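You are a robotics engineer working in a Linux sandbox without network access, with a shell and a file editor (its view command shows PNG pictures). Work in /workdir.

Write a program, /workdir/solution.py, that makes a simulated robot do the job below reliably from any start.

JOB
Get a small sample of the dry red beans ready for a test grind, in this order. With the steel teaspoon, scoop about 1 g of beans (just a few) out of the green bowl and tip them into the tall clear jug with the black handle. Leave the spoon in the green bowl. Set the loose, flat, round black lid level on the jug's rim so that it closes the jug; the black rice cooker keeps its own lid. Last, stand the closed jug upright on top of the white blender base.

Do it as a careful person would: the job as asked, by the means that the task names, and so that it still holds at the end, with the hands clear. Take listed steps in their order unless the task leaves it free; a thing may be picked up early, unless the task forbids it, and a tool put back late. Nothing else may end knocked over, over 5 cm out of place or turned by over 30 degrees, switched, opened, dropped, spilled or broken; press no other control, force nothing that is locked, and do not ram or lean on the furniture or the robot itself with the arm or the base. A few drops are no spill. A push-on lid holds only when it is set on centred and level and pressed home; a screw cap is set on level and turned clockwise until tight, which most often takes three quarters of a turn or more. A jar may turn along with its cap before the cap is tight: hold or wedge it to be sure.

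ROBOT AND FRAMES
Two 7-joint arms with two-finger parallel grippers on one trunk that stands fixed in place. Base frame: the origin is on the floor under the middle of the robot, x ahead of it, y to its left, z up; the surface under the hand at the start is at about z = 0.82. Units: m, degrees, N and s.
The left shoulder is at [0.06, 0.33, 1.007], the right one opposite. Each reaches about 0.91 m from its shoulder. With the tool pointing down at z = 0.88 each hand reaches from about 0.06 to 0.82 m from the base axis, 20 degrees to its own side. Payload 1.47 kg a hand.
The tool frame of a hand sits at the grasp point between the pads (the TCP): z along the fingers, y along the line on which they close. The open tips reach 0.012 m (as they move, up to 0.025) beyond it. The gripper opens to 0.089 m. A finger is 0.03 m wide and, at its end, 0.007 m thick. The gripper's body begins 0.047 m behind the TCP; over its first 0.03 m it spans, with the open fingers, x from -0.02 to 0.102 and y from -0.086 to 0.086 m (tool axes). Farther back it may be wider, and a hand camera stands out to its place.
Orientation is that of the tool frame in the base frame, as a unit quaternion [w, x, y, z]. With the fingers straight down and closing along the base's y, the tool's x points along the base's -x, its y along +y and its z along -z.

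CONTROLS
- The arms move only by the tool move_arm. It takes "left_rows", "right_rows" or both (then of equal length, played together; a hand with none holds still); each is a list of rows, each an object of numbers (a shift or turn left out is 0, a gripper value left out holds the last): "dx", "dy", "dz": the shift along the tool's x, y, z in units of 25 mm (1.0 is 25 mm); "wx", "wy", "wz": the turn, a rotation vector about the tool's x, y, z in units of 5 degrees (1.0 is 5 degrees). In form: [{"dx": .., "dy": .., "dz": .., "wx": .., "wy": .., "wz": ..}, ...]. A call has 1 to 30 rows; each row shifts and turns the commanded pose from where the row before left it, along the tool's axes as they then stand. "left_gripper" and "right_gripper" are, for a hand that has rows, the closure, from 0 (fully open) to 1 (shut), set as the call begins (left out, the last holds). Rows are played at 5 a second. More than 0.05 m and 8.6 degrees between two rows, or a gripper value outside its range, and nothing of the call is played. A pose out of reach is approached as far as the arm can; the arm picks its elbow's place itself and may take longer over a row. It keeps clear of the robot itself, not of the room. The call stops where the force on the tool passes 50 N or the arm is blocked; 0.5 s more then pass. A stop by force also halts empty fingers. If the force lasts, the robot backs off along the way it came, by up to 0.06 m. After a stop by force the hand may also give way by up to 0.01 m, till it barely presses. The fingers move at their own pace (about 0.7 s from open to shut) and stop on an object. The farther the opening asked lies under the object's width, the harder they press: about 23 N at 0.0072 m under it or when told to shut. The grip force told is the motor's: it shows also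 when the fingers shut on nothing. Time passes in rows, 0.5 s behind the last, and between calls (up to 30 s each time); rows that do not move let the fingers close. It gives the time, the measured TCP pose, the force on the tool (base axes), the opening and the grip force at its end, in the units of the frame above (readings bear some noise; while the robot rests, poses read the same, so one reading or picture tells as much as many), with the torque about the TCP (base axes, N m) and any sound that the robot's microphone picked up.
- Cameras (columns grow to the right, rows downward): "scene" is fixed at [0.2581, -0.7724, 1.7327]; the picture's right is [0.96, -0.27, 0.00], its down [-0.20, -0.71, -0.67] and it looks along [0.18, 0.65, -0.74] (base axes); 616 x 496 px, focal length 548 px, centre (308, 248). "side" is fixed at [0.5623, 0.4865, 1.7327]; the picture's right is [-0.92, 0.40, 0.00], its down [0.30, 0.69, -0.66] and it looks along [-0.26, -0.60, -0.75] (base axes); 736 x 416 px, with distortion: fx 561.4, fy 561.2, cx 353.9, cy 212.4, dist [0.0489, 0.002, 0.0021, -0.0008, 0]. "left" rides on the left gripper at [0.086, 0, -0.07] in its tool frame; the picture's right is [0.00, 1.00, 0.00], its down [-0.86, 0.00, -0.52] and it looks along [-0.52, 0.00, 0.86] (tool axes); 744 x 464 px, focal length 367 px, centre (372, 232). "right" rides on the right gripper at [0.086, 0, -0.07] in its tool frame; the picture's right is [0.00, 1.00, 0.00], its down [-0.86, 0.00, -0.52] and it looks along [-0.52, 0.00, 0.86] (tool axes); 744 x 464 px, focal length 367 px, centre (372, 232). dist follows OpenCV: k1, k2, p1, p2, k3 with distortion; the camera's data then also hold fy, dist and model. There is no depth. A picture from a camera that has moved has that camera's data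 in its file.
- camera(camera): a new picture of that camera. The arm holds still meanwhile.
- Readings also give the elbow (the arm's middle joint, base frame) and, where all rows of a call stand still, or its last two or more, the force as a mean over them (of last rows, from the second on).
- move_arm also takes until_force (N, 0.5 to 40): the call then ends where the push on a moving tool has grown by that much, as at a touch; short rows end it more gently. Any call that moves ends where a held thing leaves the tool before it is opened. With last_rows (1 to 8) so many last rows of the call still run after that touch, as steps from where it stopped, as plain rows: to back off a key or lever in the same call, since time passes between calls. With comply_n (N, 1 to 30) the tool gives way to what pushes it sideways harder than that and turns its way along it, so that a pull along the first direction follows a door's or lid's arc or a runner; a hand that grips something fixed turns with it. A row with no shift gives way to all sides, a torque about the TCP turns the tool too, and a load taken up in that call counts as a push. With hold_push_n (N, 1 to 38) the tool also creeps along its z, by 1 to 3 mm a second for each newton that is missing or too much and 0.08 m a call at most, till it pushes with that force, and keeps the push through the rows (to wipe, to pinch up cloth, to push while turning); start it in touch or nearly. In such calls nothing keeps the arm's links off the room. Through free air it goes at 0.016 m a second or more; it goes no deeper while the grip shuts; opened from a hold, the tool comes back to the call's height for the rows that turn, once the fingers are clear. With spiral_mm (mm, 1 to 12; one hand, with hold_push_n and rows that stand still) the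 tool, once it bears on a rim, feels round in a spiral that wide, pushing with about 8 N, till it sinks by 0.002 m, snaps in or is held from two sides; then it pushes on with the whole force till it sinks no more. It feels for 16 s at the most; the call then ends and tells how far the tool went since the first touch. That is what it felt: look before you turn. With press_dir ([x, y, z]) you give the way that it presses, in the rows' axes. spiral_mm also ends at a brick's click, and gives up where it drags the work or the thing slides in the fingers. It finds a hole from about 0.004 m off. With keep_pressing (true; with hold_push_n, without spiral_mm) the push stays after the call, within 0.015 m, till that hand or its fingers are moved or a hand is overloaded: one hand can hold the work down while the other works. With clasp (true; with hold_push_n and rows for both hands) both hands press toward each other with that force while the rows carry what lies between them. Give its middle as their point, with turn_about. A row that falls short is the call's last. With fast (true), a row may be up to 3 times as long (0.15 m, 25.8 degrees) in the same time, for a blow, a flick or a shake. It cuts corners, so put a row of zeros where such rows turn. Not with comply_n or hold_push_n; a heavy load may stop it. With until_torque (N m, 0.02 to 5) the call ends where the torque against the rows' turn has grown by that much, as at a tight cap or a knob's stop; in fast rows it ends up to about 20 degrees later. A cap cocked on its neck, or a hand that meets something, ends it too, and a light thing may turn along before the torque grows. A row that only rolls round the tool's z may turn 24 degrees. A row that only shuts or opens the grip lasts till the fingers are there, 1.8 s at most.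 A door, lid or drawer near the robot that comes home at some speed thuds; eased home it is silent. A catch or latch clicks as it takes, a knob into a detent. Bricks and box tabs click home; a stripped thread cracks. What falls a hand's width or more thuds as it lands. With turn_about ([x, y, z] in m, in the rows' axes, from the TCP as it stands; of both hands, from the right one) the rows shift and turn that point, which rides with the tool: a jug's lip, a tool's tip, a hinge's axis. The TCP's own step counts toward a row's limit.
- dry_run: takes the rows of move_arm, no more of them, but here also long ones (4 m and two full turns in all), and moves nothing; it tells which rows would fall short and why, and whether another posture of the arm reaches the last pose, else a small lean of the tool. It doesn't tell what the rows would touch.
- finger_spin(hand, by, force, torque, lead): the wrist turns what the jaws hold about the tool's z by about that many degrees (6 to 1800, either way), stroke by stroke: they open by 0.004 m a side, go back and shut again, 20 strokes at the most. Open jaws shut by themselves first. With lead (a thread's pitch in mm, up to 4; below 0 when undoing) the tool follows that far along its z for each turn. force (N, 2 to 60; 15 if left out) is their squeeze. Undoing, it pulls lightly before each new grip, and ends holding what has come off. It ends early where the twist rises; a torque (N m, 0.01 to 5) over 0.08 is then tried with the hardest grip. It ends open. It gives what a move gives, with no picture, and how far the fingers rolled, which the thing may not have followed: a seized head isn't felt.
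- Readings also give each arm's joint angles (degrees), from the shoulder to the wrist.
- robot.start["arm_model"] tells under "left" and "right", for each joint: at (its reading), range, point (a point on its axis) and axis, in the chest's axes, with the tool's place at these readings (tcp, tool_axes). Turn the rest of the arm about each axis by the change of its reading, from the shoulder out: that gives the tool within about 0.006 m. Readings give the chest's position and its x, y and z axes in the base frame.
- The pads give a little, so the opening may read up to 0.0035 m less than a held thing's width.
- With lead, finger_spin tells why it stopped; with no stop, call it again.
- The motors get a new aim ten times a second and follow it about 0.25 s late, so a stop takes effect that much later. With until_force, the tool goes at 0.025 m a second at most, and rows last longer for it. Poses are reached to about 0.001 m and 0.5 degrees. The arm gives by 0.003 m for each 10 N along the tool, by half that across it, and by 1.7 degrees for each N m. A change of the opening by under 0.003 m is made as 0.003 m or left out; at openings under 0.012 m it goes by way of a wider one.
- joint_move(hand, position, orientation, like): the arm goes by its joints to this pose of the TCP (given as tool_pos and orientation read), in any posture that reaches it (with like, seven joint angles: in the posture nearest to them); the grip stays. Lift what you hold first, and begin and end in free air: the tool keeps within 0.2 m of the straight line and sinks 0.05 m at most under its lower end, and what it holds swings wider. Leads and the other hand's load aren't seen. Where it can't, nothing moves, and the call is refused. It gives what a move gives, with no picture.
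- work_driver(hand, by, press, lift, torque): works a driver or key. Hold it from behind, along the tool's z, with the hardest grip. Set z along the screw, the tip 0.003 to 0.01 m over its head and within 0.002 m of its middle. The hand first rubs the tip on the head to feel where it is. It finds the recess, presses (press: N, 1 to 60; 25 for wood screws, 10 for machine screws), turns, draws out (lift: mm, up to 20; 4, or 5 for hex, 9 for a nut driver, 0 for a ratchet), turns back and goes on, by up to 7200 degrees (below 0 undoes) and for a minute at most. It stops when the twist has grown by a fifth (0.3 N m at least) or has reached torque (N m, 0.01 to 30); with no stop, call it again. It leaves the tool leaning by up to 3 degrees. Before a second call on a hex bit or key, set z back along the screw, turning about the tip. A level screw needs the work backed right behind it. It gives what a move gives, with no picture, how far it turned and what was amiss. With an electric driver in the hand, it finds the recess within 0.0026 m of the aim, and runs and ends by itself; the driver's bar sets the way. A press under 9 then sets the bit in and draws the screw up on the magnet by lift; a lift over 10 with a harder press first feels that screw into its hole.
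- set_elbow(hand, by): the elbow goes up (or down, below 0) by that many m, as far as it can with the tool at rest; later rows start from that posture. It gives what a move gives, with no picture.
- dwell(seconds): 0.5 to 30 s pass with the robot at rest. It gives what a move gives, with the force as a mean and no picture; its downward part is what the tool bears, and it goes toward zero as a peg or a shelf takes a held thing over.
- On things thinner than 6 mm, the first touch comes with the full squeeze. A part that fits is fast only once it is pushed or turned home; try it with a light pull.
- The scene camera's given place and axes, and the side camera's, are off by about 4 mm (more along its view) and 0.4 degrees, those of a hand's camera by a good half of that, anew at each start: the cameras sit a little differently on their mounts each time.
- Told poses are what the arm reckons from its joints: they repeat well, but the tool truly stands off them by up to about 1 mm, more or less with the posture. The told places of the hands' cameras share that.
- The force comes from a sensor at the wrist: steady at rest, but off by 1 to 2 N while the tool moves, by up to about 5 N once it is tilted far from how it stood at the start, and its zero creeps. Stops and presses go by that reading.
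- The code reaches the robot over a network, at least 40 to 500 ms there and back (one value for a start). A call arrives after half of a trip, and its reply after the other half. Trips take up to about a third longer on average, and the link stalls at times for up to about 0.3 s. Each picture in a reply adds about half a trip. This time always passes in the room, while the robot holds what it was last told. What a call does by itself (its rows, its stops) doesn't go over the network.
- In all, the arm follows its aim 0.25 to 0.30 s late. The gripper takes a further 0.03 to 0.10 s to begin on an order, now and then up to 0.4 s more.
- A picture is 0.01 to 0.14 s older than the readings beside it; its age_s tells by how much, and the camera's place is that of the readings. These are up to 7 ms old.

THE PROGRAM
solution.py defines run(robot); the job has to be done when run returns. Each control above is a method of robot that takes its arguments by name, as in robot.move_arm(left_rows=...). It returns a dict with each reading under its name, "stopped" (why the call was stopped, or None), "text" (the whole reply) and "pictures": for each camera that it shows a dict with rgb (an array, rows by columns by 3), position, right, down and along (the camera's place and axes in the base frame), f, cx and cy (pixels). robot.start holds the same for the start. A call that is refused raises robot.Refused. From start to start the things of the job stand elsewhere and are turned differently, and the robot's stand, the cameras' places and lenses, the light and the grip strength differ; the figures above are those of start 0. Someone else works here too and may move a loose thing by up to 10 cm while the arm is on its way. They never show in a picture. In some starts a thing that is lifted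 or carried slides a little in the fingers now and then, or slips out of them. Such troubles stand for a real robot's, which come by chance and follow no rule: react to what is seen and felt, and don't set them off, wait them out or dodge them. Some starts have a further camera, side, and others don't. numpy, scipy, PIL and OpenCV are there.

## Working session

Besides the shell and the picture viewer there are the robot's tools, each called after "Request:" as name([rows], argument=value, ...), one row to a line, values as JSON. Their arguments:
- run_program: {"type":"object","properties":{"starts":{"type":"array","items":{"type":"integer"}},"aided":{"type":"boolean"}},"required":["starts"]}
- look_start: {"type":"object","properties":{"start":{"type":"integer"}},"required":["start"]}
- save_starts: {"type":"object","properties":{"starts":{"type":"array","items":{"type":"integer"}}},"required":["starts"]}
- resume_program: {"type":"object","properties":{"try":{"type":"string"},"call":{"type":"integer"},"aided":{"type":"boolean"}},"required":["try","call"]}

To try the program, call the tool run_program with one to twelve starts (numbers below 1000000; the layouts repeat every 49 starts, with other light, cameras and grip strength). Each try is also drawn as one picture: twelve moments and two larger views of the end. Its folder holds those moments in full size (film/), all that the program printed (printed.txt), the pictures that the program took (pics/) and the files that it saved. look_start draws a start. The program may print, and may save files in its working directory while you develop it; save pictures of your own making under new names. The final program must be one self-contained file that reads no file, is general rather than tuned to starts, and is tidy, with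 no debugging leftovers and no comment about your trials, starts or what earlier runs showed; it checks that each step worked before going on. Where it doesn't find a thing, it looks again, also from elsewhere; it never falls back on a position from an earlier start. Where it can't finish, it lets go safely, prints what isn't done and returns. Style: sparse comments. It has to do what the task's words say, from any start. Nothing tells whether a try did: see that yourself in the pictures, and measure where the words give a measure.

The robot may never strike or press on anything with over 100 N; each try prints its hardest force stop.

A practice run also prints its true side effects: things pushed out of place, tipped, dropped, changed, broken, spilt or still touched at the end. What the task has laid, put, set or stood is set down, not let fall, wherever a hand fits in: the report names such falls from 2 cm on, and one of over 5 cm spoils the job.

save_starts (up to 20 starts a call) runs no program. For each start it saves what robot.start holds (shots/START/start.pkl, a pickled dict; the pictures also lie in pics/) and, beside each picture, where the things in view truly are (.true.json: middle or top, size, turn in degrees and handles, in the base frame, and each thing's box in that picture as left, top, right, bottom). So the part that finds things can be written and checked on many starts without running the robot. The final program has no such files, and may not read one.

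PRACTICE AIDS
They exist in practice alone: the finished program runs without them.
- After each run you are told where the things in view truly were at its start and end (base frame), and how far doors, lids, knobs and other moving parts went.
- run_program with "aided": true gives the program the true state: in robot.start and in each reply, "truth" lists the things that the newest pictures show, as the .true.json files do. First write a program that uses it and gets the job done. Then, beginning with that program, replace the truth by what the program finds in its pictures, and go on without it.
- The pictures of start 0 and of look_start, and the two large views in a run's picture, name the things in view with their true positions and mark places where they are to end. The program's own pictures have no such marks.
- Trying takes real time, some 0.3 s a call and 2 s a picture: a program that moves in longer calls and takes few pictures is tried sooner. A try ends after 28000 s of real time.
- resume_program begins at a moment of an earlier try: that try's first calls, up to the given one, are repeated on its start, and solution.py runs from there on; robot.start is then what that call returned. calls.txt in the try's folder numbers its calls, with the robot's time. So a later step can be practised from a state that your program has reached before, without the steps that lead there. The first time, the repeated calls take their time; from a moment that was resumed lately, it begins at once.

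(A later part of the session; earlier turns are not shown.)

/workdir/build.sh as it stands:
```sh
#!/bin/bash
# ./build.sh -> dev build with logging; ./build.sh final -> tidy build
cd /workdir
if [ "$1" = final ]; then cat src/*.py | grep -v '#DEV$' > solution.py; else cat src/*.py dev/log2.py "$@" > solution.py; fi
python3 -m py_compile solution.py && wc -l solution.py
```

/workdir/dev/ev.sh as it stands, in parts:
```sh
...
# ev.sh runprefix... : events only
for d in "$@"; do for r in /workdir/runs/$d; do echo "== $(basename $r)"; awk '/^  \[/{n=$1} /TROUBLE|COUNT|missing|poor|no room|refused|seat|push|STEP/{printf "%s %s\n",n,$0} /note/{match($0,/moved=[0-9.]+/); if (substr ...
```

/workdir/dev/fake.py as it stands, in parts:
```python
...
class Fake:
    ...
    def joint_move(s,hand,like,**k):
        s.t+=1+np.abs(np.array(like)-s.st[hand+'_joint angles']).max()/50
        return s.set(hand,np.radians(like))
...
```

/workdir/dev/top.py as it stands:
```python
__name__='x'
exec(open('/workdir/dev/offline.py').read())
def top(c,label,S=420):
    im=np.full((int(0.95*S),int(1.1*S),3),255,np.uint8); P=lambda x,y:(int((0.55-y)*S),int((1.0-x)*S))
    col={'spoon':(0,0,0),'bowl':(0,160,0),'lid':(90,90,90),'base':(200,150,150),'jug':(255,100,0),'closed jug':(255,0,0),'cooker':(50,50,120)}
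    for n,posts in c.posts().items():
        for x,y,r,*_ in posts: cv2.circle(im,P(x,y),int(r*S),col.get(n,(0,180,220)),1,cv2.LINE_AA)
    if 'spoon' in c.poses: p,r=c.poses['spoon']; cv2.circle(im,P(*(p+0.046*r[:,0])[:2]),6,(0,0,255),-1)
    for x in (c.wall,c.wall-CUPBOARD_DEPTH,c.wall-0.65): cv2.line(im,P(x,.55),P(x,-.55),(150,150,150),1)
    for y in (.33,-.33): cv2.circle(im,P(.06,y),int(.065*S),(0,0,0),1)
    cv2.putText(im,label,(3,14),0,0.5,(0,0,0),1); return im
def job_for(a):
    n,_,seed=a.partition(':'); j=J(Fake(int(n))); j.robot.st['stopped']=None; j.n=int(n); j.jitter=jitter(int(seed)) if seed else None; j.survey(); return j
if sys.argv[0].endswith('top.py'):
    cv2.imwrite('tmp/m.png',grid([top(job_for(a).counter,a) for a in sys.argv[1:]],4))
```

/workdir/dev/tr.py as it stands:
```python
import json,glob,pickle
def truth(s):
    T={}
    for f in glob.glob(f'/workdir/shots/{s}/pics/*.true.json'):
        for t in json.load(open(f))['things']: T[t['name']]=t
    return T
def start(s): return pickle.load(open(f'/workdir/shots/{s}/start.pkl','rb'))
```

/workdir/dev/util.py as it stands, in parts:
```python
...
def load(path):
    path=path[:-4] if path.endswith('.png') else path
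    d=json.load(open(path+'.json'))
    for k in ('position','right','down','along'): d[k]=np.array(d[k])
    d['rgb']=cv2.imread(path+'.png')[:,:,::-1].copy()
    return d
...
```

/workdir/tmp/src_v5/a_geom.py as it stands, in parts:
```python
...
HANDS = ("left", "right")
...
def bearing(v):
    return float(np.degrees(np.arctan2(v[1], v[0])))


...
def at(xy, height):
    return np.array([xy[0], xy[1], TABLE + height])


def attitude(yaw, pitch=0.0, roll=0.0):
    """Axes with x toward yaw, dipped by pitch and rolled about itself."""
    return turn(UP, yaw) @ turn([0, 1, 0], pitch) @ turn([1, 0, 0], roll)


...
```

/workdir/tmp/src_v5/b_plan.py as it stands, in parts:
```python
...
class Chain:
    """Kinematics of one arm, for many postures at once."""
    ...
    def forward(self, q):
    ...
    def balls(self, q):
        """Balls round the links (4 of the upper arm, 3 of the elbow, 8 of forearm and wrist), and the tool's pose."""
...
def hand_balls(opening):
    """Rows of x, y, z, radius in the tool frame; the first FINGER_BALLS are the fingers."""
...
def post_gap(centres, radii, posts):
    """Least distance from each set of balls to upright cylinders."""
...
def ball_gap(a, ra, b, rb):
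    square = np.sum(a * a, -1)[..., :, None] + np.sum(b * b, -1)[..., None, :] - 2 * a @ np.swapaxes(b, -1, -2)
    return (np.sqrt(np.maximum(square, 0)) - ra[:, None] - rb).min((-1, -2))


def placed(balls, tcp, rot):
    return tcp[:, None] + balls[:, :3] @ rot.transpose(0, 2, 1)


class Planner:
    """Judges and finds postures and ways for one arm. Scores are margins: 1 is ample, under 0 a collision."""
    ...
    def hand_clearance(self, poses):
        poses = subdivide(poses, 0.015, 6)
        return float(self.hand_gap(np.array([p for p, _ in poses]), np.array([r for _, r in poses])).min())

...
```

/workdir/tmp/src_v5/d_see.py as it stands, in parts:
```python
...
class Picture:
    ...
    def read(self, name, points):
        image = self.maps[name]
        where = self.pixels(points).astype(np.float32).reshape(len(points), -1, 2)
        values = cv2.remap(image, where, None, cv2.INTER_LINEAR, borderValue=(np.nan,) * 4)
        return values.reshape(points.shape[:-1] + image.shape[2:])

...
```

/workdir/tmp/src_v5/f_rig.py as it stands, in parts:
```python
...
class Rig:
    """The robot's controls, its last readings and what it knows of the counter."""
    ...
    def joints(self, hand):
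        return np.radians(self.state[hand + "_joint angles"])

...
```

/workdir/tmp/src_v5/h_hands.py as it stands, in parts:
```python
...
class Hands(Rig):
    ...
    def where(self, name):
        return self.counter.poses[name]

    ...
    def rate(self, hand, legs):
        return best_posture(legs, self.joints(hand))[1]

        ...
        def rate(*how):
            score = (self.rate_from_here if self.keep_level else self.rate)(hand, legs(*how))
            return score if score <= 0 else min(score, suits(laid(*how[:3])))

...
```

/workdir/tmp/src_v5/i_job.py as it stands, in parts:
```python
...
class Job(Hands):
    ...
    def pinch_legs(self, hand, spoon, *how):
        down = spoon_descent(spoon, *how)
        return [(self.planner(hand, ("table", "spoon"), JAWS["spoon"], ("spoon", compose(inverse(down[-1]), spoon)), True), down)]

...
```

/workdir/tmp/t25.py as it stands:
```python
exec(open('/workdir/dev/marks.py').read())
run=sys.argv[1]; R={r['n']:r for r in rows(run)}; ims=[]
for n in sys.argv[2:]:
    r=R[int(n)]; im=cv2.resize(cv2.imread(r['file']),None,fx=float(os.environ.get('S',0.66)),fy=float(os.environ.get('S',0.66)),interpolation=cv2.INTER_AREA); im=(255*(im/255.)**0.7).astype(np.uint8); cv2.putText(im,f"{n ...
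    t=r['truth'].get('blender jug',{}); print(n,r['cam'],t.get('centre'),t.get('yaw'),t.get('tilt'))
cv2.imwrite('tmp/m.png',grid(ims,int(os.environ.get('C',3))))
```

```bash
cd /workdir && for s in 14 15 16; do echo == $s; grep -n -B6 -A3 "refused" runs/025_start$s/log.txt | grep -v -E "note|camera" | sed -e 's/ F=.* q=/ q=/' | cut -c1-200 | head -32; done; cat dev/marks.py
```

```text
== 14
514-  [293] 556.6 dwell r n=0 {'seconds': 0.6} p=[0.4364, 0.1214, 1.0877] z=[0.26, 0.39, -0.88] w=0.0068/24.3 q=[-51, -32, 83, 104, 48, 58, -40]  
516-   slip [0.0, -6.0, 2.0] 0.59
517-   held spoon f=1.00 s=1.00 shift=[-0.9, -0.6, 0.5] turn=[-0.1, 0.1, -0.0] at=[0.4421, 0.129, 1.0604] ypr=[59.9, -9.0, 0.2] true=[0.441, 0.129, 1.068] 60.0 tilt=8 z=[1.051, 1.085]
518-   COUNT [0, 0] in jug 3
519-   best scoop and tip the beans (-30, (0, 35, 85)) 0.5
520:   refused [-38.  20.  85.  90.  21. 106.  21.]
521:   refused [-44.  15.  73.  97.   7.  83.  24.]
522:   refused [-40.  10.  77.  93.  11.  84.   5.]
523:   refused [-54.   8.  69.  98.  38.  83.  14.]
524:   refused [-51.  21.  61.  92.  11. 104.  48.]
525:   refused [-54.  -4.  79. 108.  60.  67.  -7.]
526:   refused [-45.  30.  82.  88.  -1.  95.  53.]
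527:   refused [-26.  14.  81.  93.   8.  86.  33.]
528-TROUBLE the right arm did not take the posture asked
529-STEP tipping the beans into the jug 1
530-  [295] 566.2 dwell r n=0 {'seconds': 0.6} p=[0.4364, 0.1214, 1.0877] z=[0.26, 0.39, -0.88] w=0.0068/24.1 q=[-51, -32, 83, 104, 48, 58, -40]  
531-   best scoop and tip the beans (-30, (0, 35, 85)) 0.5
532:   refused [-38.  20.  85.  90.  21. 106.  21.]
533:   refused [-44.  15.  73.  97.   7.  83.  24.]
534:   refused [-40.  10.  77.  93.  11.  84.   5.]
535:   refused [-54.   8.  69.  98.  38.  83.  14.]
536:   refused [-51.  21.  61.  92.  11. 104.  48.]
537:   refused [-54.  -4.  79. 108.  60.  67.  -7.]
538:   refused [-45.  30.  82.  88.  -1.  95.  53.]
539:   refused [-26.  14.  81.  93.   8.  86.  33.]
540-TROUBLE the right arm did not take the posture asked
541-STEP tipping the beans into the jug 2
542-  [296] 575.1 dwell r n=0 {'seconds': 0.6} p=[0.4364, 0.1214, 1.0877] z=[0.26, 0.39, -0.88] w=0.0068/24.4 q=[-51, -32, 83, 104, 48, 58, -40]  
== 15
289-  [157] 271.3 move_ r n=10  p=[0.4374, -0.3857, 1.1142] z=[0.0, 0.01, -1.0] w=0.0511/27.6 q=[96, 38, -129, 109, 29, 96, 144]  
293-   held lid f=1.00 s=0.80 shift=[1.4, 0.2, 0.2] turn=[-0.2, -0.4, 0.1] at=[0.4374, -0.3852, 1.0671] ypr=[0.0, -0.8, 0.1] true=[0.436, -0.385, 1.085] -141.0 tilt=0 z=[1.065, 1.105]
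294-   best put the lid on the jug (180,) 0.7
295:   refused [ 88. -11. -81. 114.  29.  89.  35.]
296:   refused [106.   3. -47.  68.   6.  94.  48.]
297-  [160] 275.8 joint r n=0  p=[0.4641, -0.3588, 0.9656] z=[-0.31, -0.05, -0.95] w=0.0511/28.4 q=[76, 35, -93, 111, 25, 90, 82] like_err=0  
298:   refused [ 41.  13. -50.  87.  17.  91. -36.]
299:   refused [ 65.   4. -86.  99.   1. 106.  24.]
300:   refused [ 63.  -0. -65. 100.   8.  95.  44.]
301:   refused [ 37.  -5. -13.  99.  28.  97. -61.]
302-  [161] 279.6 joint r n=0  p=[0.4541, -0.5515, 1.1003] z=[0.29, 0.48, -0.83] w=0.0511/27.9 q=[49, 10, -102, 101, 41, 96, 52] like_err=2  
303-  [162] 284.8 joint r n=0  p=[0.4727, 0.0628, 1.1128] z=[-0.01, 0.0, -1.0] w=0.0511/28.4 q=[41, 22, 4, 64, -1, 94, -136] like_err=1  
== 16
443-  [266] 489.7 dwell r n=0 {'seconds': 0.6} p=[0.5193, 0.0569, 1.0878] z=[-0.03, 0.57, -0.82] w=0.0069/28.0 q=[148, -61, -78, 93, -44, 68, -25]  
445-   slip [-0.5, -3.5, -2.0] 0.66
446-   held spoon f=1.00 s=1.00 shift=[-0.6, -0.2, 0.4] turn=[-0.0, 0.0, 0.2] at=[0.5189, 0.0689, 1.0603] ypr=[90.1, -8.0, -0.2] true=[0.519, 0.068, 1.067] 90.0 tilt=7 z=[1.052, 1.082]
447-   COUNT [0, 0] in jug 1
448-   best scoop and tip the beans (120, (90, 35, -85)) 0.61
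449:   refused [ 79.   6. -39.  88. -14.  92. -80.]
450:   refused [100. -11. -59. 102. -20.  93. -71.]
451-  [268] 494.2 joint r n=0  p=[0.4492, -0.08, 1.336] z=[0.15, 0.56, -0.82] w=0.0069/28.0 q=[115, -32, -57, 75, -15, 88, -44] like_err=3  
452-  [269] 496.9 joint r n=0  p=[0.4656, -0.0682, 1.1112] z=[0.14, -0.3, -0.94] w=0.0064/27.5 q=[76, 6, -37, 88, -15, 92, -79] like_err=2  
exec(open('/workdir/dev/lib.py').read())
def rows(run):
    R = pickle.load(open(f'/workdir/runs/{run}/pics.pkl','rb'))
    F = sorted((f for f in glob.glob(f'/workdir/runs/{run}/pics/*.png') if not os.path.basename(f).startswith('000_')), key=lambda f: int(os.path.basename(f).split('_')[0]))
    F = F[-len(R):] if len(F) > len(R) else F
    return [dict(n=r[0], cam=r[1], opening=r[2], offset=r[3], held=r[4], holder=r[5], in_hand=r[6], poses=r[7], truth=r[8], mark=r[9], file=f) for r, f in zip(R, F)]
def pic_of(r):
    d = loadpic(r['file']); return Picture(d, r['opening'], r['offset']), d['rgb']
def crop(rgb, c, h, size=300, gamma=0.75, label=None):
    S = size / 2 / h; M = np.array([[S, 0, size / 2 - S * c[0]], [0, S, size / 2 - S * c[1]]])
    im = cv2.warpAffine((255 * (rgb[:, :, ::-1] / 255.) ** gamma).astype(np.uint8), M, (size, size), flags=cv2.INTER_CUBIC)
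    if label: cv2.putText(im, label, (3, 13), 0, 0.42, (0, 255, 255), 1)
    return im
```

```bash
cd /workdir && grep -n -B8 -A6 -m2 "TROUBLE" runs/025_start27/log.txt | grep -v -E "note|camera" | sed -e 's/ F=.* q=/ q=/' | cut -c1-260; python3 -c "
import pickle
s=pickle.load(open('shots/0/start.pkl','rb'))
print(s['arm_model']['left']['range'], s['arm_model']['right']['range'])"
```

```text
240-   slip [0.8, -13.5, 0.0] 0.63
241-   held spoon f=1.00 s=1.00 shift=[-0.6, -0.4, 0.8] turn=[-0.0, 0.1, 0.0] at=[0.471, 0.1266, 1.0608] ypr=[90.0, -8.8, -0.2] true=[0.471, 0.125, 1.068] 90.0 tilt=7 z=[1.052, 1.084]
242-  [140] 256.8 dwell r n=0 {'seconds': 0.6} p=[0.4705, 0.1235, 1.0857] z=[0.0, 0.13, -0.99] w=0.0068/27.1 q=[53, 24, -11, 67, 10, 84, -47]  
244-   slip [0.8, -13.5, 0.0] 0.63
245-   held spoon f=1.00 s=1.00 shift=[-0.6, -0.4, 0.8] turn=[-0.0, 0.2, 0.0] at=[0.471, 0.1266, 1.0608] ypr=[90.0, -8.8, -0.2] true=[0.471, 0.125, 1.068] 90.0 tilt=7 z=[1.052, 1.084]
246-   COUNT [0, 0] in jug 2
247:TROUBLE no clear way to scoop and tip the beans
248-STEP tipping the beans into the jug 1
249-  [142] 258.4 dwell r n=0 {'seconds': 0.6} p=[0.4705, 0.1235, 1.0857] z=[0.0, 0.13, -0.99] w=0.0068/26.6 q=[53, 24, -11, 67, 10, 84, -47]  
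250-   best put the spoon down (np.float64(0.47000000000000064), np.float64(-0.2), 0, 0.235) 0.39
251-  [143] 260.0 move_ l n=4  p=[0.2575, 0.4618, 1.2686] z=[0.19, -0.59, -0.79] w=0.0889/0.0 q=[-42, -21, -16, 92, 31, 130, 67]  
252-  [144] 262.1 move_ r n=7  p=[0.4687, -0.2008, 1.0816] z=[-0.0, -0.02, -1.0] w=0.0068/27.6 q=[39, -10, -19, 108, -4, 82, -69]  
--
633-STEP standing the jug on the base 0
634-   best put the jug on the base ('right', -1, 6, 0, 0.19, 0) 0.1
635-  [391] 652.9 move_ r n=1 {'right_gripper': 0.6404494382022472} p=[0.4694, 0.1601, 1.1086] z=[0.01, 0.27, -0.96] w=0.0317/0.0 q=[39, 25, 11, 65, 5, 78, -42]  
636-  [392] 656.2 move_ r n=12  p=[0.375, 0.2549, 1.1105] z=[0.95, 0.32, -0.04] w=0.0317/0.1 q=[70, 15, 8, 106, -107, 64, 123]  
639-  [395] 657.8 move_ r n=15 {'until_force': 4} p=[0.3754, 0.2546, 1.1102] z=[0.95, 0.32, -0.04] w=0.0317/0.1 q=[70, 15, 8, 106, -107, 64, 123]  
640:TROUBLE the right hand did not get where it should (out of reach)
641-STEP standing the jug on the base 1
642-   best put the jug on the base ('right', -1, 6, 0, 0.19, 0) 0.1
643-  [396] 662.4 move_ r n=1 {'right_gripper': 0.6404494382022472} p=[0.3754, 0.2546, 1.1102] z=[0.95, 0.32, -0.04] w=0.0317/0.1 q=[70, 15, 8, 106, -107, 64, 123]  
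644-  [397] 663.3 move_ r n=1  p=[0.3754, 0.2546, 1.1102] z=[0.95, 0.32, -0.04] w=0.0317/0.1 q=[70, 15, 8, 106, -107, 64, 123]  
[[-175.0, 175.0], [-116.0, 118.0], [-175.0, 175.0], [-3.0, 181.0], [-175.0, 175.0], [-95.0, 178.0], [-175.0, 175.0]] [[-175.0, 175.0], [-116.0, 118.0], [-175.0, 175.0], [-3.0, 181.0], [-175.0, 175.0], [-95.0, 178.0], [-175.0, 175.0]]
```

```bash
cd /workdir && sed -n '290,300p' runs/025_start14/calls.txt | cut -c1-200; sed -n '390,397p' runs/025_start27/calls.txt | cut -c1-200
cat > dev/e12.py <<'EOF'
def run(robot):
    rig = Rig(robot)
    print(np.degrees(rig.joints('right')).round(), np.degrees(rig.joints('left')).round())
    for q in ([-38,20,85,90,21,106,21],[-54,-4,79,108,60,67,-7],[-26,14,81,93,8,86,33]):
        tcp, rot = rig.chains['right'].forward(np.radians(q)[None])[:2]
        x, y, z, w = Rotation.from_matrix(rot[0]).as_quat().tolist()
        try:
            r = robot.joint_move(hand='right', position=tcp[0].tolist(), orientation=[w,x,y,z], like=q)
            print('ok', r['right_joint angles']); break
        except robot.Refused as e: print(tcp.round(3), e)
EOF
./build.sh dev/e12.py
```

```text
290 553.8 s move_arm
291 555.0 s dwell
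292 555.1 s camera
293 556.6 s dwell
294 556.7 s camera
295 566.2 s dwell
296 575.1 s dwell
297 582.2 s move_arm
298 582.4 s camera
299 582.7 s camera
300 586.5 s move_arm
390 647.6 s camera
391 652.9 s move_arm
392 656.2 s move_arm
393 656.3 s camera
394 656.6 s camera
395 657.8 s move_arm
396 662.4 s move_arm
397 663.3 s move_arm
1926 solution.py
```

Request:
resume_program(try="025_start14", call=293)

```text
start 14: the program ran to its end; ended at 559 s after 2 calls; force stops 0; side effects: teaspoon is still touched; picture: runs/026_start14/film.png
truly, at the start (base frame, m): teaspoon middle [0.297, 0.074, 0.827], turned -159.0 degrees; plastic bowl middle [0.509, -0.154, 0.85], turned 81.0 degrees; blender jug middle [0.492, 0.168, 0.923], turned -9.0 degrees; blender lid middle [0.275, -0.34, 0.839], turned 23.0 degrees; blender middle [0.719, 0.047, 0.895], turned 98.0 degrees; plastic mug middle [0.412, 0.346, 0.868], turned 20.0 degrees
truly, at the end (base frame, m): teaspoon middle [0.459, 0.072, 1.104], turned 25.0 degrees; plastic bowl middle [0.511, -0.153, 0.85], turned 80.0 degrees; blender jug middle [0.492, 0.168, 0.923], turned -9.0 degrees; blender lid middle [0.275, -0.34, 0.839], turned 23.0 degrees; blender middle [0.719, 0.047, 0.895], turned 98.0 degrees; blender drive middle [0.719, 0.047, 0.966], turned to -0.0 degrees (shut 0.0, open 180.0); plastic mug middle [0.412, 0.346, 0.868], turned 20.0 degrees; plastic mug middle [0.412, 0.606, 0.868], turned 20.0 degrees; rice cooker heat dial middle [0.597, 0.35, 0.872], turned to 210.0 degrees (shut 210.0, open 0.0); blender speed dial middle [0.811, 0.06, 0.905], turned to 0.0 degrees (shut 0.0, open 120.0); rice cooker lid middle [0.727, 0.35, 1.035], turned -90.0 degrees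; plastic mug middle [0.512, 0.476, 0.868], turned 20.0 degrees
truly, parts that move: blender drive turns from 0 (shut) to 180 (open) degrees: -0 at the start, -0 to -0 on the way, -0 at the end; rice cooker heat dial turns from 210 (shut) to 0 (open) degrees: 210 at the start, 210 to 210 on the way, 210 at the end; blender speed dial turns from 0 (shut) to 120 (open) degrees: 0 at the start, 0 to 0 on the way, 0 at the end
[-51. -32.  83. 104.  48.  58. -40.] [-46. -31.  -1. 103.  12. 112.  75.]
[[ 0.303 -0.004  1.148]] it found no way there; nothing moved
ok [-49.3, -3.5, 74.7, 108.3, 59.6, 66.3, -7.1]
```

```bash
cd /workdir && cat > tmp/t34.py <<'EOF'
exec(open('/workdir/dev/lib.py').read())
import re
s=start(14); ch={h:Chain(s['arm_model'][h],np.array(s['chest position'])) for h in HANDS}
def info(h,a,b):
    t=np.linspace(0,1,40)[:,None]; q=np.radians(a)+t*np.radians(np.array(b)-a)
    c,r,tcp,rot=ch[h].balls(q)
    stray=np.linalg.norm(tcp-tcp[0]-t*(tcp[-1]-tcp[0]),axis=1).max(); sag=min(tcp[0,2],tcp[-1,2])-tcp[:,2].min()
    hb=hand_balls(0.01); H=placed(hb,tcp,rot)
    return f'stray {stray:.2f} sag {sag:.3f} dq {np.abs(np.array(b)-a).max():.0f} elbow {c[-1,4].round(2)} wrist {c[-1,10].round(2)} tcp {tcp[-1].round(2)} mast {post_gap(c[:,2:],r[2:],Planner.STAND[2:]).min():.2f} self {ball_gap(H,hb[:,3],c[:,:9],r[:9]).min():.2f} {ball_gap(c[:,9:],r[9:],c[:,:4],r[:4]).min():.2f}'
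for f in sorted(glob.glob('runs/02[05]*/log.txt')):
    last={}; seen=set()
    for l in open(f):
        m=re.match(r'  \[(\d+)\] [\d.]+ (\w+) ([lr]) .* q=(\[[^]]*\])',l)
        if m: last[m[3]]=np.array(eval(m[4])); n=m[1]; hand=m[3]
        if 'refused' in l:
            q=[float(x) for x in l.split('[')[1].strip(']\n').split()]
            if tuple(q) in seen: continue
            seen.add(tuple(q)); h='left' if hand=='l' else 'right'
            print(f[5:16],n,hand,last[hand],np.array(q).astype(int),info(h,last[hand],q))
EOF
python3 tmp/t34.py
```

```text
025_start14 293 r [-51 -32  83 104  48  58 -40] [-38  20  85  90  21 106  21] stray 0.04 sag 0.000 dq 61 elbow [ 0.15 -0.33  1.29] wrist [ 0.43 -0.12  1.34] tcp [ 0.3  -0.    1.15] mast 0.05 self 0.13 0.20
025_start14 293 r [-51 -32  83 104  48  58 -40] [-44  15  73  97   7  83  24] stray 0.04 sag 0.000 dq 64 elbow [ 0.14 -0.32  1.3 ] wrist [ 0.47 -0.19  1.29] tcp [ 0.48 -0.09  1.06] mast 0.05 self 0.15 0.20
025_start14 293 r [-51 -32  83 104  48  58 -40] [-40  10  77  93  11  84   5] stray 0.03 sag 0.000 dq 45 elbow [ 0.12 -0.3   1.3 ] wrist [ 0.42 -0.13  1.34] tcp [ 0.44 -0.01  1.11] mast 0.05 self 0.15 0.20
025_start14 293 r [-51 -32  83 104  48  58 -40] [-54   8  69  98  38  83  14] stray 0.02 sag 0.000 dq 54 elbow [ 0.12 -0.31  1.3 ] wrist [ 0.47 -0.26  1.31] tcp [ 0.5  -0.08  1.12] mast 0.05 self 0.15 0.20
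025_start14 293 r [-51 -32  83 104  48  58 -40] [-51  21  61  92  11 104  48] stray 0.05 sag 0.000 dq 88 elbow [ 0.17 -0.36  1.28] wrist [ 0.52 -0.35  1.27] tcp [ 0.47 -0.23  1.05] mast 0.05 self 0.13 0.20
025_start14 293 r [-51 -32  83 104  48  58 -40] [-54  -4  79 108  60  67  -7] stray 0.00 sag 0.000 dq 33 elbow [ 0.08 -0.25  1.3 ] wrist [ 0.41 -0.15  1.27] tcp [0.46 0.06 1.12] mast 0.05 self 0.16 0.20
025_start14 293 r [-51 -32  83 104  48  58 -40] [-45  30  82  88  -1  95  53] stray 0.05 sag 0.000 dq 93 elbow [ 0.18 -0.37  1.28] wrist [ 0.5  -0.22  1.31] tcp [ 0.47 -0.1   1.09] mast 0.05 self 0.14 0.20
025_start14 293 r [-51 -32  83 104  48  58 -40] [-26  14  81  93   8  86  33] stray 0.04 sag 0.000 dq 73 elbow [ 0.12 -0.3   1.3 ] wrist [ 0.36 -0.04  1.33] tcp [0.33 0.07 1.1 ] mast 0.05 self 0.15 0.20
025_start15 157 r [  96   38 -129  109   29   96  144] [ 88 -11 -81 114  29  89  35] stray 0.07 sag 0.030 dq 109 elbow [ 0.11 -0.34  1.3 ] wrist [ 0.45 -0.33  1.24] tcp [ 0.43 -0.17  1.04] mast 0.09 self 0.14 0.19
025_start15 157 r [  96   38 -129  109   29   96  144] [106   3 -47  68   6  94  48] stray 0.15 sag 0.023 dq 96 elbow [ 0.05 -0.25  1.3 ] wrist [ 0.23 -0.01  1.49] tcp [0.29 0.12 1.27] mast 0.09 self 0.14 0.20
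025_start15 160 r [ 76  35 -93 111  25  90  82] [ 41  13 -50  87  17  91 -36] stray 0.04 sag 0.001 dq 118 elbow [ 0.17 -0.26  1.28] wrist [ 0.51 -0.34  1.33] tcp [ 0.56 -0.32  1.08] mast 0.13 self 0.15 0.20
025_start15 160 r [ 76  35 -93 111  25  90  82] [ 65   4 -86  99   1 106  24] stray 0.01 sag 0.000 dq 58 elbow [ 0.13 -0.29  1.3 ] wrist [ 0.45 -0.45  1.32] tcp [ 0.41 -0.45  1.06] mast 0.13 self 0.13 0.20
025_start15 160 r [ 76  35 -93 111  25  90  82] [ 63   0 -65 100   8  95  44] stray 0.02 sag 0.000 dq 38 elbow [ 0.11 -0.29  1.3 ] wrist [ 0.46 -0.34  1.32] tcp [ 0.47 -0.31  1.06] mast 0.13 self 0.14 0.20
025_start15 160 r [ 76  35 -93 111  25  90  82] [ 37  -5 -13  99  28  97 -61] stray 0.09 sag 0.026 dq 143 elbow [ 0.07 -0.29  1.3 ] wrist [ 0.4  -0.18  1.36] tcp [ 0.38 -0.06  1.13] mast 0.13 self 0.14 0.20
025_start16 266 r [148 -61 -78  93 -44  68 -25] [ 79   6 -39  88 -14  92 -80] stray 0.15 sag 0.000 dq 69 elbow [ 0.08 -0.24  1.29] wrist [ 0.37 -0.04  1.36] tcp [ 0.46 -0.06  1.12] mast 0.16 self 0.15 0.20
025_start16 266 r [148 -61 -78  93 -44  68 -25] [100 -11 -59 102 -20  93 -71] stray 0.06 sag 0.000 dq 50 elbow [ 0.08 -0.32  1.31] wrist [ 0.38 -0.12  1.34] tcp [ 0.43 -0.13  1.09] mast 0.24 self 0.14 0.20
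025_start27 27 r [ 67  46  15  27 -18 117 145] [ 35  -2   0  98  23 111  39] stray 0.03 sag 0.000 dq 106 elbow [ 0.07 -0.27  1.3 ] wrist [ 0.38 -0.11  1.34] tcp [ 0.29 -0.05  1.11] mast 0.06 self 0.10 0.18
025_start27 417 r [  20   24   39   88 -115   97   94] [  19   46   80  108 -136   99  110] stray 0.06 sag 0.001 dq 41 elbow [ 0.22 -0.21  1.23] wrist [0.15 0.12 1.14] tcp [0.37 0.26 1.11] mast 0.11 self 0.14 0.20
```

```bash
cd /workdir && for r in runs/020_* runs/025_*; do echo "$(basename $r): $(awk '/^  \[/{n=$1; t=$2} /TROUBLE/{printf "%s %s; ", n, $0}' $r/log.txt | sed -e 's/TROUBLE //g' -e 's/did not get where it should//g' -e 's/stopped in row [0-9]* ([a-z]* hand): //g' -e 's/the //g' -e 's/ in fingers//g' -e 's/what was held[^;]*/SLIPOUT/g' | cut -c1-700)"; done
```

```text
020_start0: [16] spoon is not between fingers; 
020_start1: 
020_start3: [75] spoon has slid; [174] spoon has slid; 
020_start4: [327] jug stands off middle of base; 
020_start6: 
020_start7: [24] left hand  (held thing left tool; commanded pose is now measured one); [27] no clear way to reach spoon; [217] right hand  (held thing left tool; commanded pose is now measured one); [287] left hand  (force on tool changed by as much as was asked; commanded pose now lies on row's line, as far along as tool got); [297] left hand  (force on tool changed by as much as was asked; commanded pose now lies on row's line, as far along as tool got); [307] left hand  (force on tool changed by as much as was asked; commanded pose now lies on row's line, as far along as tool got); [315] left hand  (force on tool changed by as much as was asked; commanded pose now lies on row's line, as far along as
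020_start8: [35] spoon has slid; [237] spoon has slid; [315] spoon has slid; [476] right hand  (held thing left tool; commanded pose is now measured one); 
020_start9: 
025_start10: [162] right hand  (held thing left tool; commanded pose is now measured one); [257] jug stands off middle of base; 
025_start11: [172] jug stands off middle of base; [222] jug stands off middle of base; 
025_start12: 
025_start13: 
025_start14: [139] no clear way to scoop and tip beans; [294] right arm did not take posture asked; [295] right arm did not take posture asked; 
025_start15: [62] fingers missed spoon; 
025_start16: [16] spoon is not between fingers; [75] spoon has slid; [137] spoon has slid; [183] spoon sits askew; [316] spoon has slid; [458] spoon has slid; 
025_start2: [187] spoon has slid; [236] left hand  (held thing left tool; commanded pose is now measured one); [253] spoon does not show; [276] cannot find spoon; [300] cannot find spoon; [312] spoon does not show; [335] cannot find spoon; [357] cannot find spoon; [380] cannot find spoon; [402] cannot find spoon; [425] cannot find spoon; 
025_start27: [141] no clear way to scoop and tip beans; [395] right hand  (out of reach); [400] right hand  (out of reach); [405] right hand  (out of reach); [410] right hand  (out of reach); [415] right hand  (out of reach); [421] right hand  (out of reach); [423] right hand  (out of reach); [425] right hand  (out of reach); [427] right hand  (out of reach); [429] right hand  (out of reach); [431] right hand  (out of reach); 
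025_start29: [9] jug is not where it was; [17] jug is not where it was; [22] jug is not where it was; [30] jug is not where it was; [38] jug is not where it was; [46] jug is not where it was; [51] jug is not where it was; [59] jug is not where it was; [64] jug is not where it was; [75] jug is not where it was; [83] jug is not where it was; 
025_start5: 
025_start7: [24] left hand  (held thing left tool; commanded pose is now measured one); [28] no clear way to reach spoon; [162] spoon has slid; [197] spoon is not between fingers; [199] no clear way to reach spoon; [217] spoon is not where it was; [231] right arm was stopped (stopped (left hand): force on tool passed its limit at 60 N (readings are from after stop); commanded pose is now measured one); [233] no clear way to put jug down; [234] no clear way to put jug down; [235] no clear way to put jug down; [236] no clear way to put jug down; [237] no clear way to put jug down; [238] no clear way to put jug down; 
```

```bash
cd /workdir && awk '/^  \[162\]/{f=1} /^  \[201\]/{f=0} f' runs/025_start7/log.txt | grep -v "camera" | sed -e 's/ F=.* q=/ q=/' -e 's/stopped in row.*/STOP/' | cut -c1-230; python3 dev/top.py 7 2 27 29
```

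```text
  [162] 244.4 move_ l n=7  p=[0.2341, -0.1664, 1.0348] z=[-0.33, 0.16, -0.93] w=0.0061/27.8 q=[81, 26, -24, 72, 22, 102, 30]  
TROUBLE the spoon has slid in the fingers
STEP leaving the spoon in the bowl 1
  [163] 245.7 dwell l n=0 {'seconds': 0.6} p=[0.2344, -0.1665, 1.0352] z=[-0.32, 0.15, -0.93] w=0.0061/27.1 q=[81, 26, -24, 72, 22, 102, 30]  
  [164] 248.6 move_ l n=5 {'until_force': 8} p=[0.2346, -0.1659, 1.0895] z=[-0.32, 0.15, -0.93] w=0.0061/27.4 q=[78, 29, -23, 59, 23, 112, 32]  
   best put the spoon down (np.float64(0.4675000000000007), np.float64(0.1499999999999999), 0, 0.235) 0.46
  [165] 250.3 move_ r n=4  p=[0.2595, -0.4621, 1.2667] z=[0.19, 0.57, -0.8] w=0.0889/0.1 q=[-43, -22, -15, 92, 30, 129, 68]  
  [166] 252.6 joint l n=0  p=[0.4679, 0.1511, 1.0856] z=[0.35, -0.24, -0.91] w=0.0061/26.9 q=[86, -43, -48, 128, -38, 60, 22] like_err=4  
   note lid [0.5082, -0.2146] 0 f=0.90 s=1.00 doubt=5.2 moved=5.2 err=[2.2, 6.4]
   slip [-8.7, 5.5, 2.0] 0.57
   held spoon f=1.00 s=1.00 shift=[-0.9, 0.1, 1.0] turn=[0.2, 0.1, 0.1] at=[0.4669, 0.151, 1.0557] ypr=[-29.9, -1.2, 0.3] true=[0.467, 0.15, 1.064] -30.0 tilt=3 z=[1.053, 1.074]
  [170] 262.6 move_ l n=21 {'until_force': 4} p=[0.4691, 0.1487, 0.8808] z=[0.34, -0.23, -0.91] w=0.0061/27.2 q=[94, -26, -77, 148, -50, 22, 28]  
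   slip [-8.7, 5.5, 3.0] 0.63
   held spoon f=1.00 s=1.00 shift=[-1.1, 0.5, 0.7] turn=[0.1, 0.0, 0.0] at=[0.4677, 0.1494, 0.8507] ypr=[-29.8, -0.4, 1.1] true=[0.468, 0.149, 0.858] -30.0 tilt=3 z=[0.847, 0.87]
  [172] 264.2 move_ l n=2 {'until_force': 4} p=[0.4687, 0.1512, 0.8664] z=[0.32, -0.24, -0.92] w=0.0061/27.0 q=[98, -25, -83, 148, -51, 20, 28]  
  [173] 265.4 dwell l n=0 {'seconds': 0.6} p=[0.4687, 0.1514, 0.8664] z=[0.32, -0.24, -0.92] w=0.0061/27.0 q=[98, -25, -83, 148, -51, 20, 28]  
  [174] 267.8 move_ l n=20 {'until_force': 2} p=[0.4682, 0.1508, 0.8518] z=[0.32, -0.24, -0.92] w=0.0061/27.4 q=[103, -22, -89, 148, -51, 16, 28]  STOP
  [175] 269.1 dwell l n=0 {'seconds': 0.6} p=[0.4685, 0.1508, 0.852] z=[0.32, -0.24, -0.92] w=0.0061/27.5 q=[103, -23, -89, 148, -51, 16, 28]  
  [176] 269.9 move_ l n=1  p=[0.469, 0.1508, 0.8517] z=[0.32, -0.25, -0.91] w=0.0061/26.8 q=[104, -22, -89, 148, -51, 15, 28]  
  [177] 271.2 dwell l n=0 {'seconds': 0.6} p=[0.4689, 0.1508, 0.8516] z=[0.32, -0.25, -0.91] w=0.0061/26.8 q=[104, -22, -89, 148, -51, 15, 28]  
  [178] 272.3 move_ l n=1 {'left_gripper': 0.7303370786516854} p=[0.4688, 0.1508, 0.8516] z=[0.32, -0.25, -0.91] w=0.0239/0.1 q=[104, -22, -89, 148, -51, 15, 28]  
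  [179] 273.9 move_ l n=5  p=[0.4529, 0.1631, 0.8971] z=[0.33, -0.25, -0.91] w=0.0239/0.0 q=[85, -33, -69, 150, -51, 28, 27]  
   note spoon [0.4663, 0.1512] -30 f=1.00 s=1.00 doubt=1.3 moved=1.7 err=[0.3, 0.2],0.1
   note lid [0.5083, -0.2146] 0 f=0.90 s=1.00 doubt=5.2 moved=0.1 err=[2.3, 6.4]
  [182] 283.3 move_ l n=14 {'until_force': 8} p=[0.4525, 0.1621, 1.0903] z=[0.32, -0.24, -0.91] w=0.0239/0.1 q=[82, -45, -45, 129, -35, 63, 21]  
   note lid [0.5082, -0.2145] 0 f=0.92 s=1.00 doubt=5.1 moved=0.1 err=[2.2, 6.5]
   best scoop and tip the beans (-90, (-90, 35, -85)) 0.48
   best take the spoon for scooping ('left', 25, 15) 0.7
  [185] 288.7 move_ r n=4  p=[0.2698, -0.4801, 1.2198] z=[0.1, 0.18, -0.98] w=0.0889/0.0 q=[-45, -31, -1, 103, 11, 112, 76]  
  [186] 290.1 move_ l n=1 {'left_gripper': 0.7752808988764045} p=[0.4526, 0.1624, 1.0901] z=[0.32, -0.24, -0.91] w=0.0201/0.1 q=[82, -45, -45, 129, -35, 63, 21]  
  [187] 291.2 joint l n=0  p=[0.4437, 0.1639, 1.09] z=[0.37, -0.21, -0.91] w=0.0201/0.1 q=[83, -48, -43, 132, -41, 64, 25] like_err=4  
   note lid [0.5087, -0.2144] 0 f=0.87 s=1.00 doubt=5.3 moved=0.5 err=[2.7, 6.6]
  [190] 296.4 move_ l n=10 {'until_force': 4} p=[0.4427, 0.1649, 0.9986] z=[0.36, -0.21, -0.91] w=0.0201/0.2 q=[81, -47, -51, 144, -48, 51, 28]  
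   note lid [0.5088, -0.2144] 0 f=0.87 s=1.00 doubt=5.3 moved=0.1 err=[2.8, 6.6]
  [193] 300.6 move_ l n=7 {'until_force': 4} p=[0.4442, 0.1644, 0.9294] z=[0.36, -0.21, -0.91] w=0.0201/0.0 q=[82, -40, -60, 150, -55, 37, 32]  
   note spoon [0.4662, 0.1511] -30 f=1.00 s=1.00 doubt=1.5 moved=0.1 err=[0.2, 0.1],0.1
   note lid [0.5088, -0.2145] 0 f=0.85 s=1.00 doubt=5.3 moved=0.1 err=[2.8, 6.5]
  [196] 304.8 move_ l n=7 {'until_force': 4} p=[0.4588, 0.1545, 0.8634] z=[0.37, -0.21, -0.91] w=0.0201/0.1 q=[95, -24, -79, 150, -60, 18, 36]  
TROUBLE the spoon is not between the fingers
STEP leaving the spoon in the bowl 2
  [198] 315.0 move_ l n=16 {'until_force': 8} p=[0.4569, 0.1558, 1.0904] z=[0.37, -0.21, -0.91] w=0.0201/0.0 q=[85, -45, -45, 129, -40, 63, 24]  
   note spoon [0.5556, 0.1402] -27 f=0.95 s=0.87 doubt=2.5 moved=90.1 err=[1.6, 0.2],1.9
   best scoop and tip the beans (-90, (-120, 72, 0)) 0.43
   best scoop and tip the beans (-60, (-60, 72, 0)) 0.6
TROUBLE no clear way to reach the spoon
STEP leaving the spoon in the bowl 3
   best move the jug ('left', -1, 6, 0) 0.62
  [200] 323.2 move_ r n=3  p=[0.2615, -0.4655, 1.2485] z=[0.16, 0.44, -0.88] w=0.0889/0.0 q=[-42, -26, -11, 96, 23, 123, 68]  
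```

View /workdir/tmp/m.png

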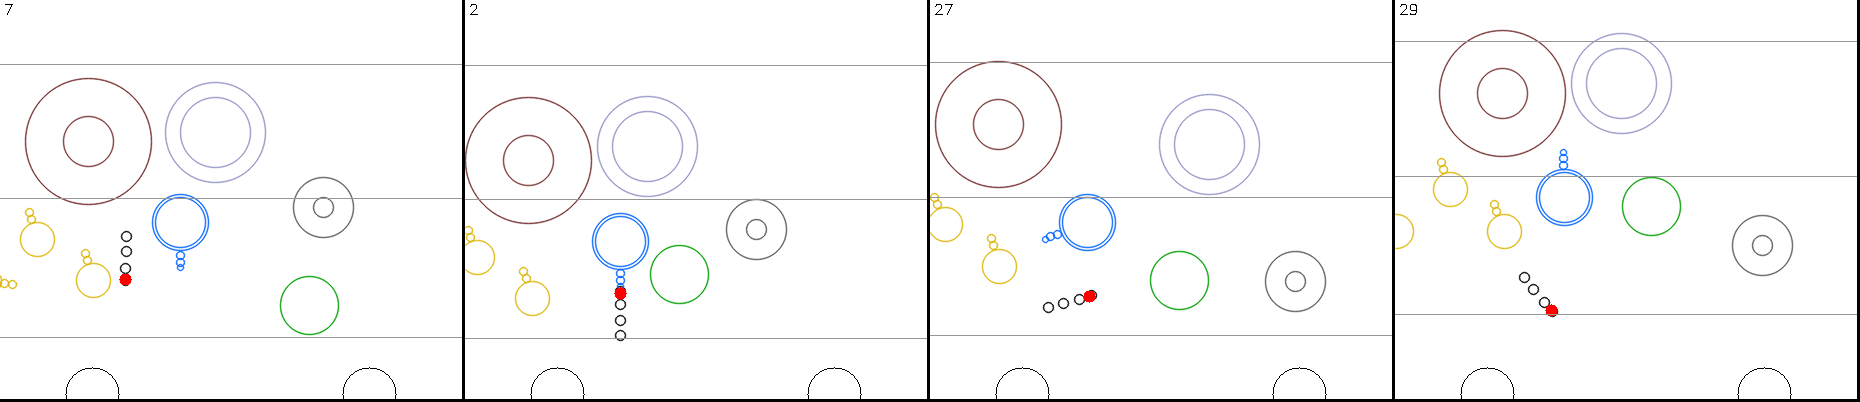

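```bash
cd /workdir && cat > tmp/t35.py <<'EOF'
exec(open('/workdir/dev/top.py').read())
P=pickle.load(open('runs/025_start7/pics.pkl','rb')); last=[p for p in P if p[0]<=202][-1]
j=job_for('7'); j.counter.poses=dict(last[7]); print({k:(v[0][:2].round(3).tolist(),round(bearing(v[1][:,0]))) for k,v in last[7].items()}, j.counter.wall)
j.counter.poses['spoon']=(at((0.5556,0.1402),0),attitude(-27))
cv2.imwrite('tmp/m.png',top(j.counter,'7',600))
sp=j.where('spoon')
slopes = {0: ((15, 0), (0, 0), (25, 25), (35, 35), (-15, -15)), 180: ((15, 0), (0, 0), (25, 25), (-15, -15), (-30, -35))}
for around in slopes:
  for lean,slant in slopes[around]:
    for along in (0,-0.025,-0.05):
        L=[j.pinch_legs(h,sp,lean,slant,along,around) for h in HANDS]
        print(around,lean,slant,along,round(L[0][0][0].hand_clearance(L[0][0][1]),3),[round(j.rate(h,l),2) for h,l in zip(HANDS,L)])
EOF
OMP_NUM_THREADS=1 python3 tmp/t35.py
```

```text
{'bowl': ([0.272, -0.188], 0), 'lid': ([0.509, -0.214], 0), 'base': ([0.684, 0.039], 0), 'cooker': ([0.664, 0.35], 0), 'yellow': ([0.332, 0.332], 18), 'blue': ([0.431, 0.462], 18), 'red': ([0.331, 0.592], -96), 'jug': ([0.412, -0.052], 96), 'spoon': ([0.466, 0.151], -30)} 0.8475000000000007
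0 15 0 0 -0.023 [-1.0, -1.0]
0 15 0 -0.025 -0.023 [-1.0, -1.0]
0 15 0 -0.05 -0.023 [-1.0, -1.0]
0 0 0 0 -0.033 [-1.0, -1.0]
0 0 0 -0.025 -0.027 [-1.0, -1.0]
0 0 0 -0.05 -0.023 [-1.0, -1.0]
0 25 25 0 -0.008 [-1.0, -1.0]
0 25 25 -0.025 -0.008 [-1.0, -1.0]
0 25 25 -0.05 -0.008 [-1.0, -1.0]
0 35 35 0 -0.003 [-1.0, -1.0]
0 35 35 -0.025 -0.003 [-1.0, -1.0]
0 35 35 -0.05 -0.003 [-1.0, -1.0]
0 -15 -15 0 -0.057 [-1.0, -1.0]
0 -15 -15 -0.025 -0.051 [-1.0, -1.0]
0 -15 -15 -0.05 -0.045 [-1.0, -1.0]
180 15 0 0 -0.024 [-1.0, -1.0]
180 15 0 -0.025 -0.024 [-1.0, -1.0]
180 15 0 -0.05 -0.023 [-1.0, -1.0]
180 0 0 0 -0.023 [-1.0, -1.0]
180 0 0 -0.025 -0.023 [-1.0, -1.0]
180 0 0 -0.05 -0.023 [-1.0, -1.0]
180 25 25 0 -0.041 [-1.0, -1.0]
180 25 25 -0.025 -0.04 [-1.0, -1.0]
180 25 25 -0.05 -0.04 [-1.0, -1.0]
180 -15 -15 0 -0.012 [-1.0, -1.0]
180 -15 -15 -0.025 -0.012 [-1.0, -1.0]
180 -15 -15 -0.05 -0.012 [-1.0, -1.0]
180 -30 -35 0 -0.003 [-1.0, -1.0]
180 -30 -35 -0.025 -0.003 [-1.0, -1.0]
180 -30 -35 -0.05 -0.003 [-1.0, -1.0]
```

View /workdir/tmp/m.png

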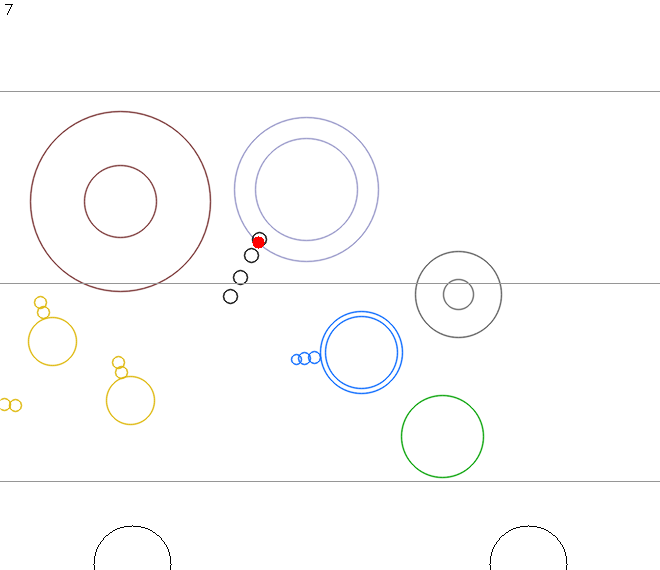

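```bash
cd /workdir && awk '/^  \[200\]/{f=1} /^  \[232\]/{f=0} f' runs/025_start7/log.txt | sed -e 's/ F=.* q=/ q=/' -e 's/stopped in row.*/STOP/' -e 's/ q=\[[^]]*\]//' | cut -c1-150 | head -60; S=0.6 python3 tmp/t25.py 025_start7 206 216 221
```

```text
  [200] 323.2 move_ r n=3  p=[0.2615, -0.4655, 1.2485] z=[0.16, 0.44, -0.88] w=0.0889/0.0  
  [201] 324.3 move_ l n=1 {'left_gripper': 0.6404494382022472} p=[0.4569, 0.1561, 1.09] z=[0.36, -0.21, -0.91] w=0.0319/0.2  
  [202] 326.9 move_ l n=9  p=[0.342, 0.0553, 1.1099] z=[1.0, -0.0, 0.01] w=0.0319/0.0  
  [203] camera left
   note base [0.6848, 0.039] 0 f=0.59 s=0.85 doubt=6.3 moved=1.1 err=[0.8, 1.0]
  [204] camera right
   note lid [0.5086, -0.2144] 0 f=0.85 s=1.00 doubt=5.3 moved=0.2 err=[2.6, 6.6]
  [205] 334.0 move_ l n=15 {'until_force': 4} p=[0.3424, 0.0554, 0.9671] z=[1.0, 0.0, -0.0] w=0.0319/0.0  
  [206] camera left
   poor jug [ 0.403 -0.052  0.82 ] 0.56 0.0035
   missing jug
  [207] camera right
   note lid [0.5086, -0.2144] 0 f=0.83 s=1.00 doubt=5.4 moved=0.1 err=[2.6, 6.6]
  [208] 337.8 move_ l n=6 {'until_force': 4} p=[0.3974, 0.0555, 0.9686] z=[1.0, 0.0, -0.0] w=0.0319/0.1  
  [209] 339.0 dwell l n=0 {'seconds': 0.6} p=[0.3971, 0.0555, 0.9687] z=[1.0, 0.0, -0.0] w=0.0319/0.0  
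  [210] 340.3 move_ l n=1 {'left_gripper': 1.0} p=[0.3971, 0.055, 0.9686] z=[1.0, -0.0, 0.0] w=0.0198/27.7  
  [211] camera left
  [212] 343.6 move_ l n=11  p=[0.3961, 0.0559, 1.0085] z=[1.0, 0.0, 0.0] w=0.0198/27.9  
  [213] camera left
  [214] camera right
   held jug f=0.65 s=0.67 shift=[3.9, 3.7, -1.9] turn=[0.4, -0.7, -0.9] at=[0.4079, -0.048, 0.8581] ypr=[95.2, -0.7, 0.4] true=[0.41, -0.025, 0.961] 9
   best put the jug down (np.float64(0.4075000000000007), np.float64(-5.551115123125783e-17), 45, 0.04) 0.51
  [215] 348.7 move_ l n=16  p=[0.3217, 0.0651, 1.0093] z=[0.71, 0.71, 0.0] w=0.0175/27.9  
  [216] camera left
  [217] camera right
   note lid [0.5085, -0.2144] 0 f=0.82 s=1.00 doubt=5.4 moved=0.0 err=[2.5, 6.6]
   missing spoon
TROUBLE the spoon is not where it was
STEP leaving the spoon in the bowl 4
  [218] 351.3 dwell l n=0 {'seconds': 0.6} p=[0.322, 0.0655, 1.0092] z=[0.71, 0.71, 0.01] w=0.0175/27.7  
  [219] 355.4 move_ l n=7 {'until_force': 8} p=[0.3213, 0.0657, 1.0903] z=[0.71, 0.71, 0.01] w=0.0175/27.9  
  [220] camera left
  [221] camera right
   note lid [0.5086, -0.2144] 0 f=0.83 s=1.00 doubt=5.4 moved=0.0 err=[2.6, 6.6]
   poor spoon [0.562 0.137 0.82 ] 0.66 0.0137
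   missing spoon
   best look closer ('right', -120, 0.32) 0.47
  [222] 360.6 joint r n=0  p=[0.3801, -0.4088, 1.4037] z=[0.52, -0.09, -0.85] w=0.0889/0.1 like_err=1  
  [223] 362.3 joint r n=0  p=[0.4396, -0.0575, 1.2245] z=[0.03, 0.04, -1.0] w=0.0889/0.1 like_err=9  
  [224] camera right
   note lid [0.5044, -0.2179] 0 f=1.00 s=0.35 doubt=4.7 moved=5.5 err=[-1.6, 3.1]
   note base [0.6819, 0.041] 0 f=0.92 s=0.90 doubt=4.3 moved=3.4 err=[-2.1, 3.0]
   best look closer ('right', -150, 0.32) 0.27
  [225] 371.5 joint r n=0  p=[0.3562, 0.025, 1.225] z=[0.05, 0.03, -1.0] w=0.0889/0.1 like_err=4  
  [226] camera right
   note lid [0.5082, -0.217] 0 f=0.83 s=1.00 doubt=4.0 moved=3.9 err=[2.2, 4.0]
   best look closer ('right', -120, 0.32) -0.29
  [227] 380.5 joint r n=0  p=[0.4403, -0.059, 1.2247] z=[0.03, 0.05, -1.0] w=0.0889/0.0 like_err=0  
  [228] camera right
   note lid [0.5037, -0.2179] 0 f=1.00 s=0.35 doubt=4.7 moved=4.5 err=[-2.3, 3.1]
   note base [0.6813, 0.041] 0 f=0.91 s=0.92 doubt=4.3 moved=0.6 err=[-2.7, 3.0]
   best look closer ('right', 60, 0.1) 0.51
  [229] 385.8 joint r n=0  p=[0.4188, 0.1856, 1.1963] z=[0.17, 0.28, -0.94] w=0.0889/0.0 like_err=3  
  [230] camera right
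   note base [0.6852, 0.0385] 0 f=0.96 s=0.78 doubt=4.3 moved=4.7 err=[1.2, 0.5]
   best put the jug down (np.float64(0.40703059644971157), np.float64(-0.0002381987761547466), 0, 0.12) 0.45
  [231] 391.0 joint r n=0  p=[0.4768, -0.0973, 1.0399] z=[-0.38, -0.23, -0.9] w=0.0882/0.1 like_err=13  stopped (left hand): the force on the tool pas
TROUBLE the right arm was stopped (stopped (left hand): the force on the tool passed its limit at 60 N (the readings are from after the stop); the com
STEP leaving the spoon in the bowl 5
206 left [0.41, -0.027, 0.923] 96.0 0
216 left [0.388, 0.016, 0.967] 142.0 2
221 right [0.388, 0.017, 1.048] 145.0 4
```

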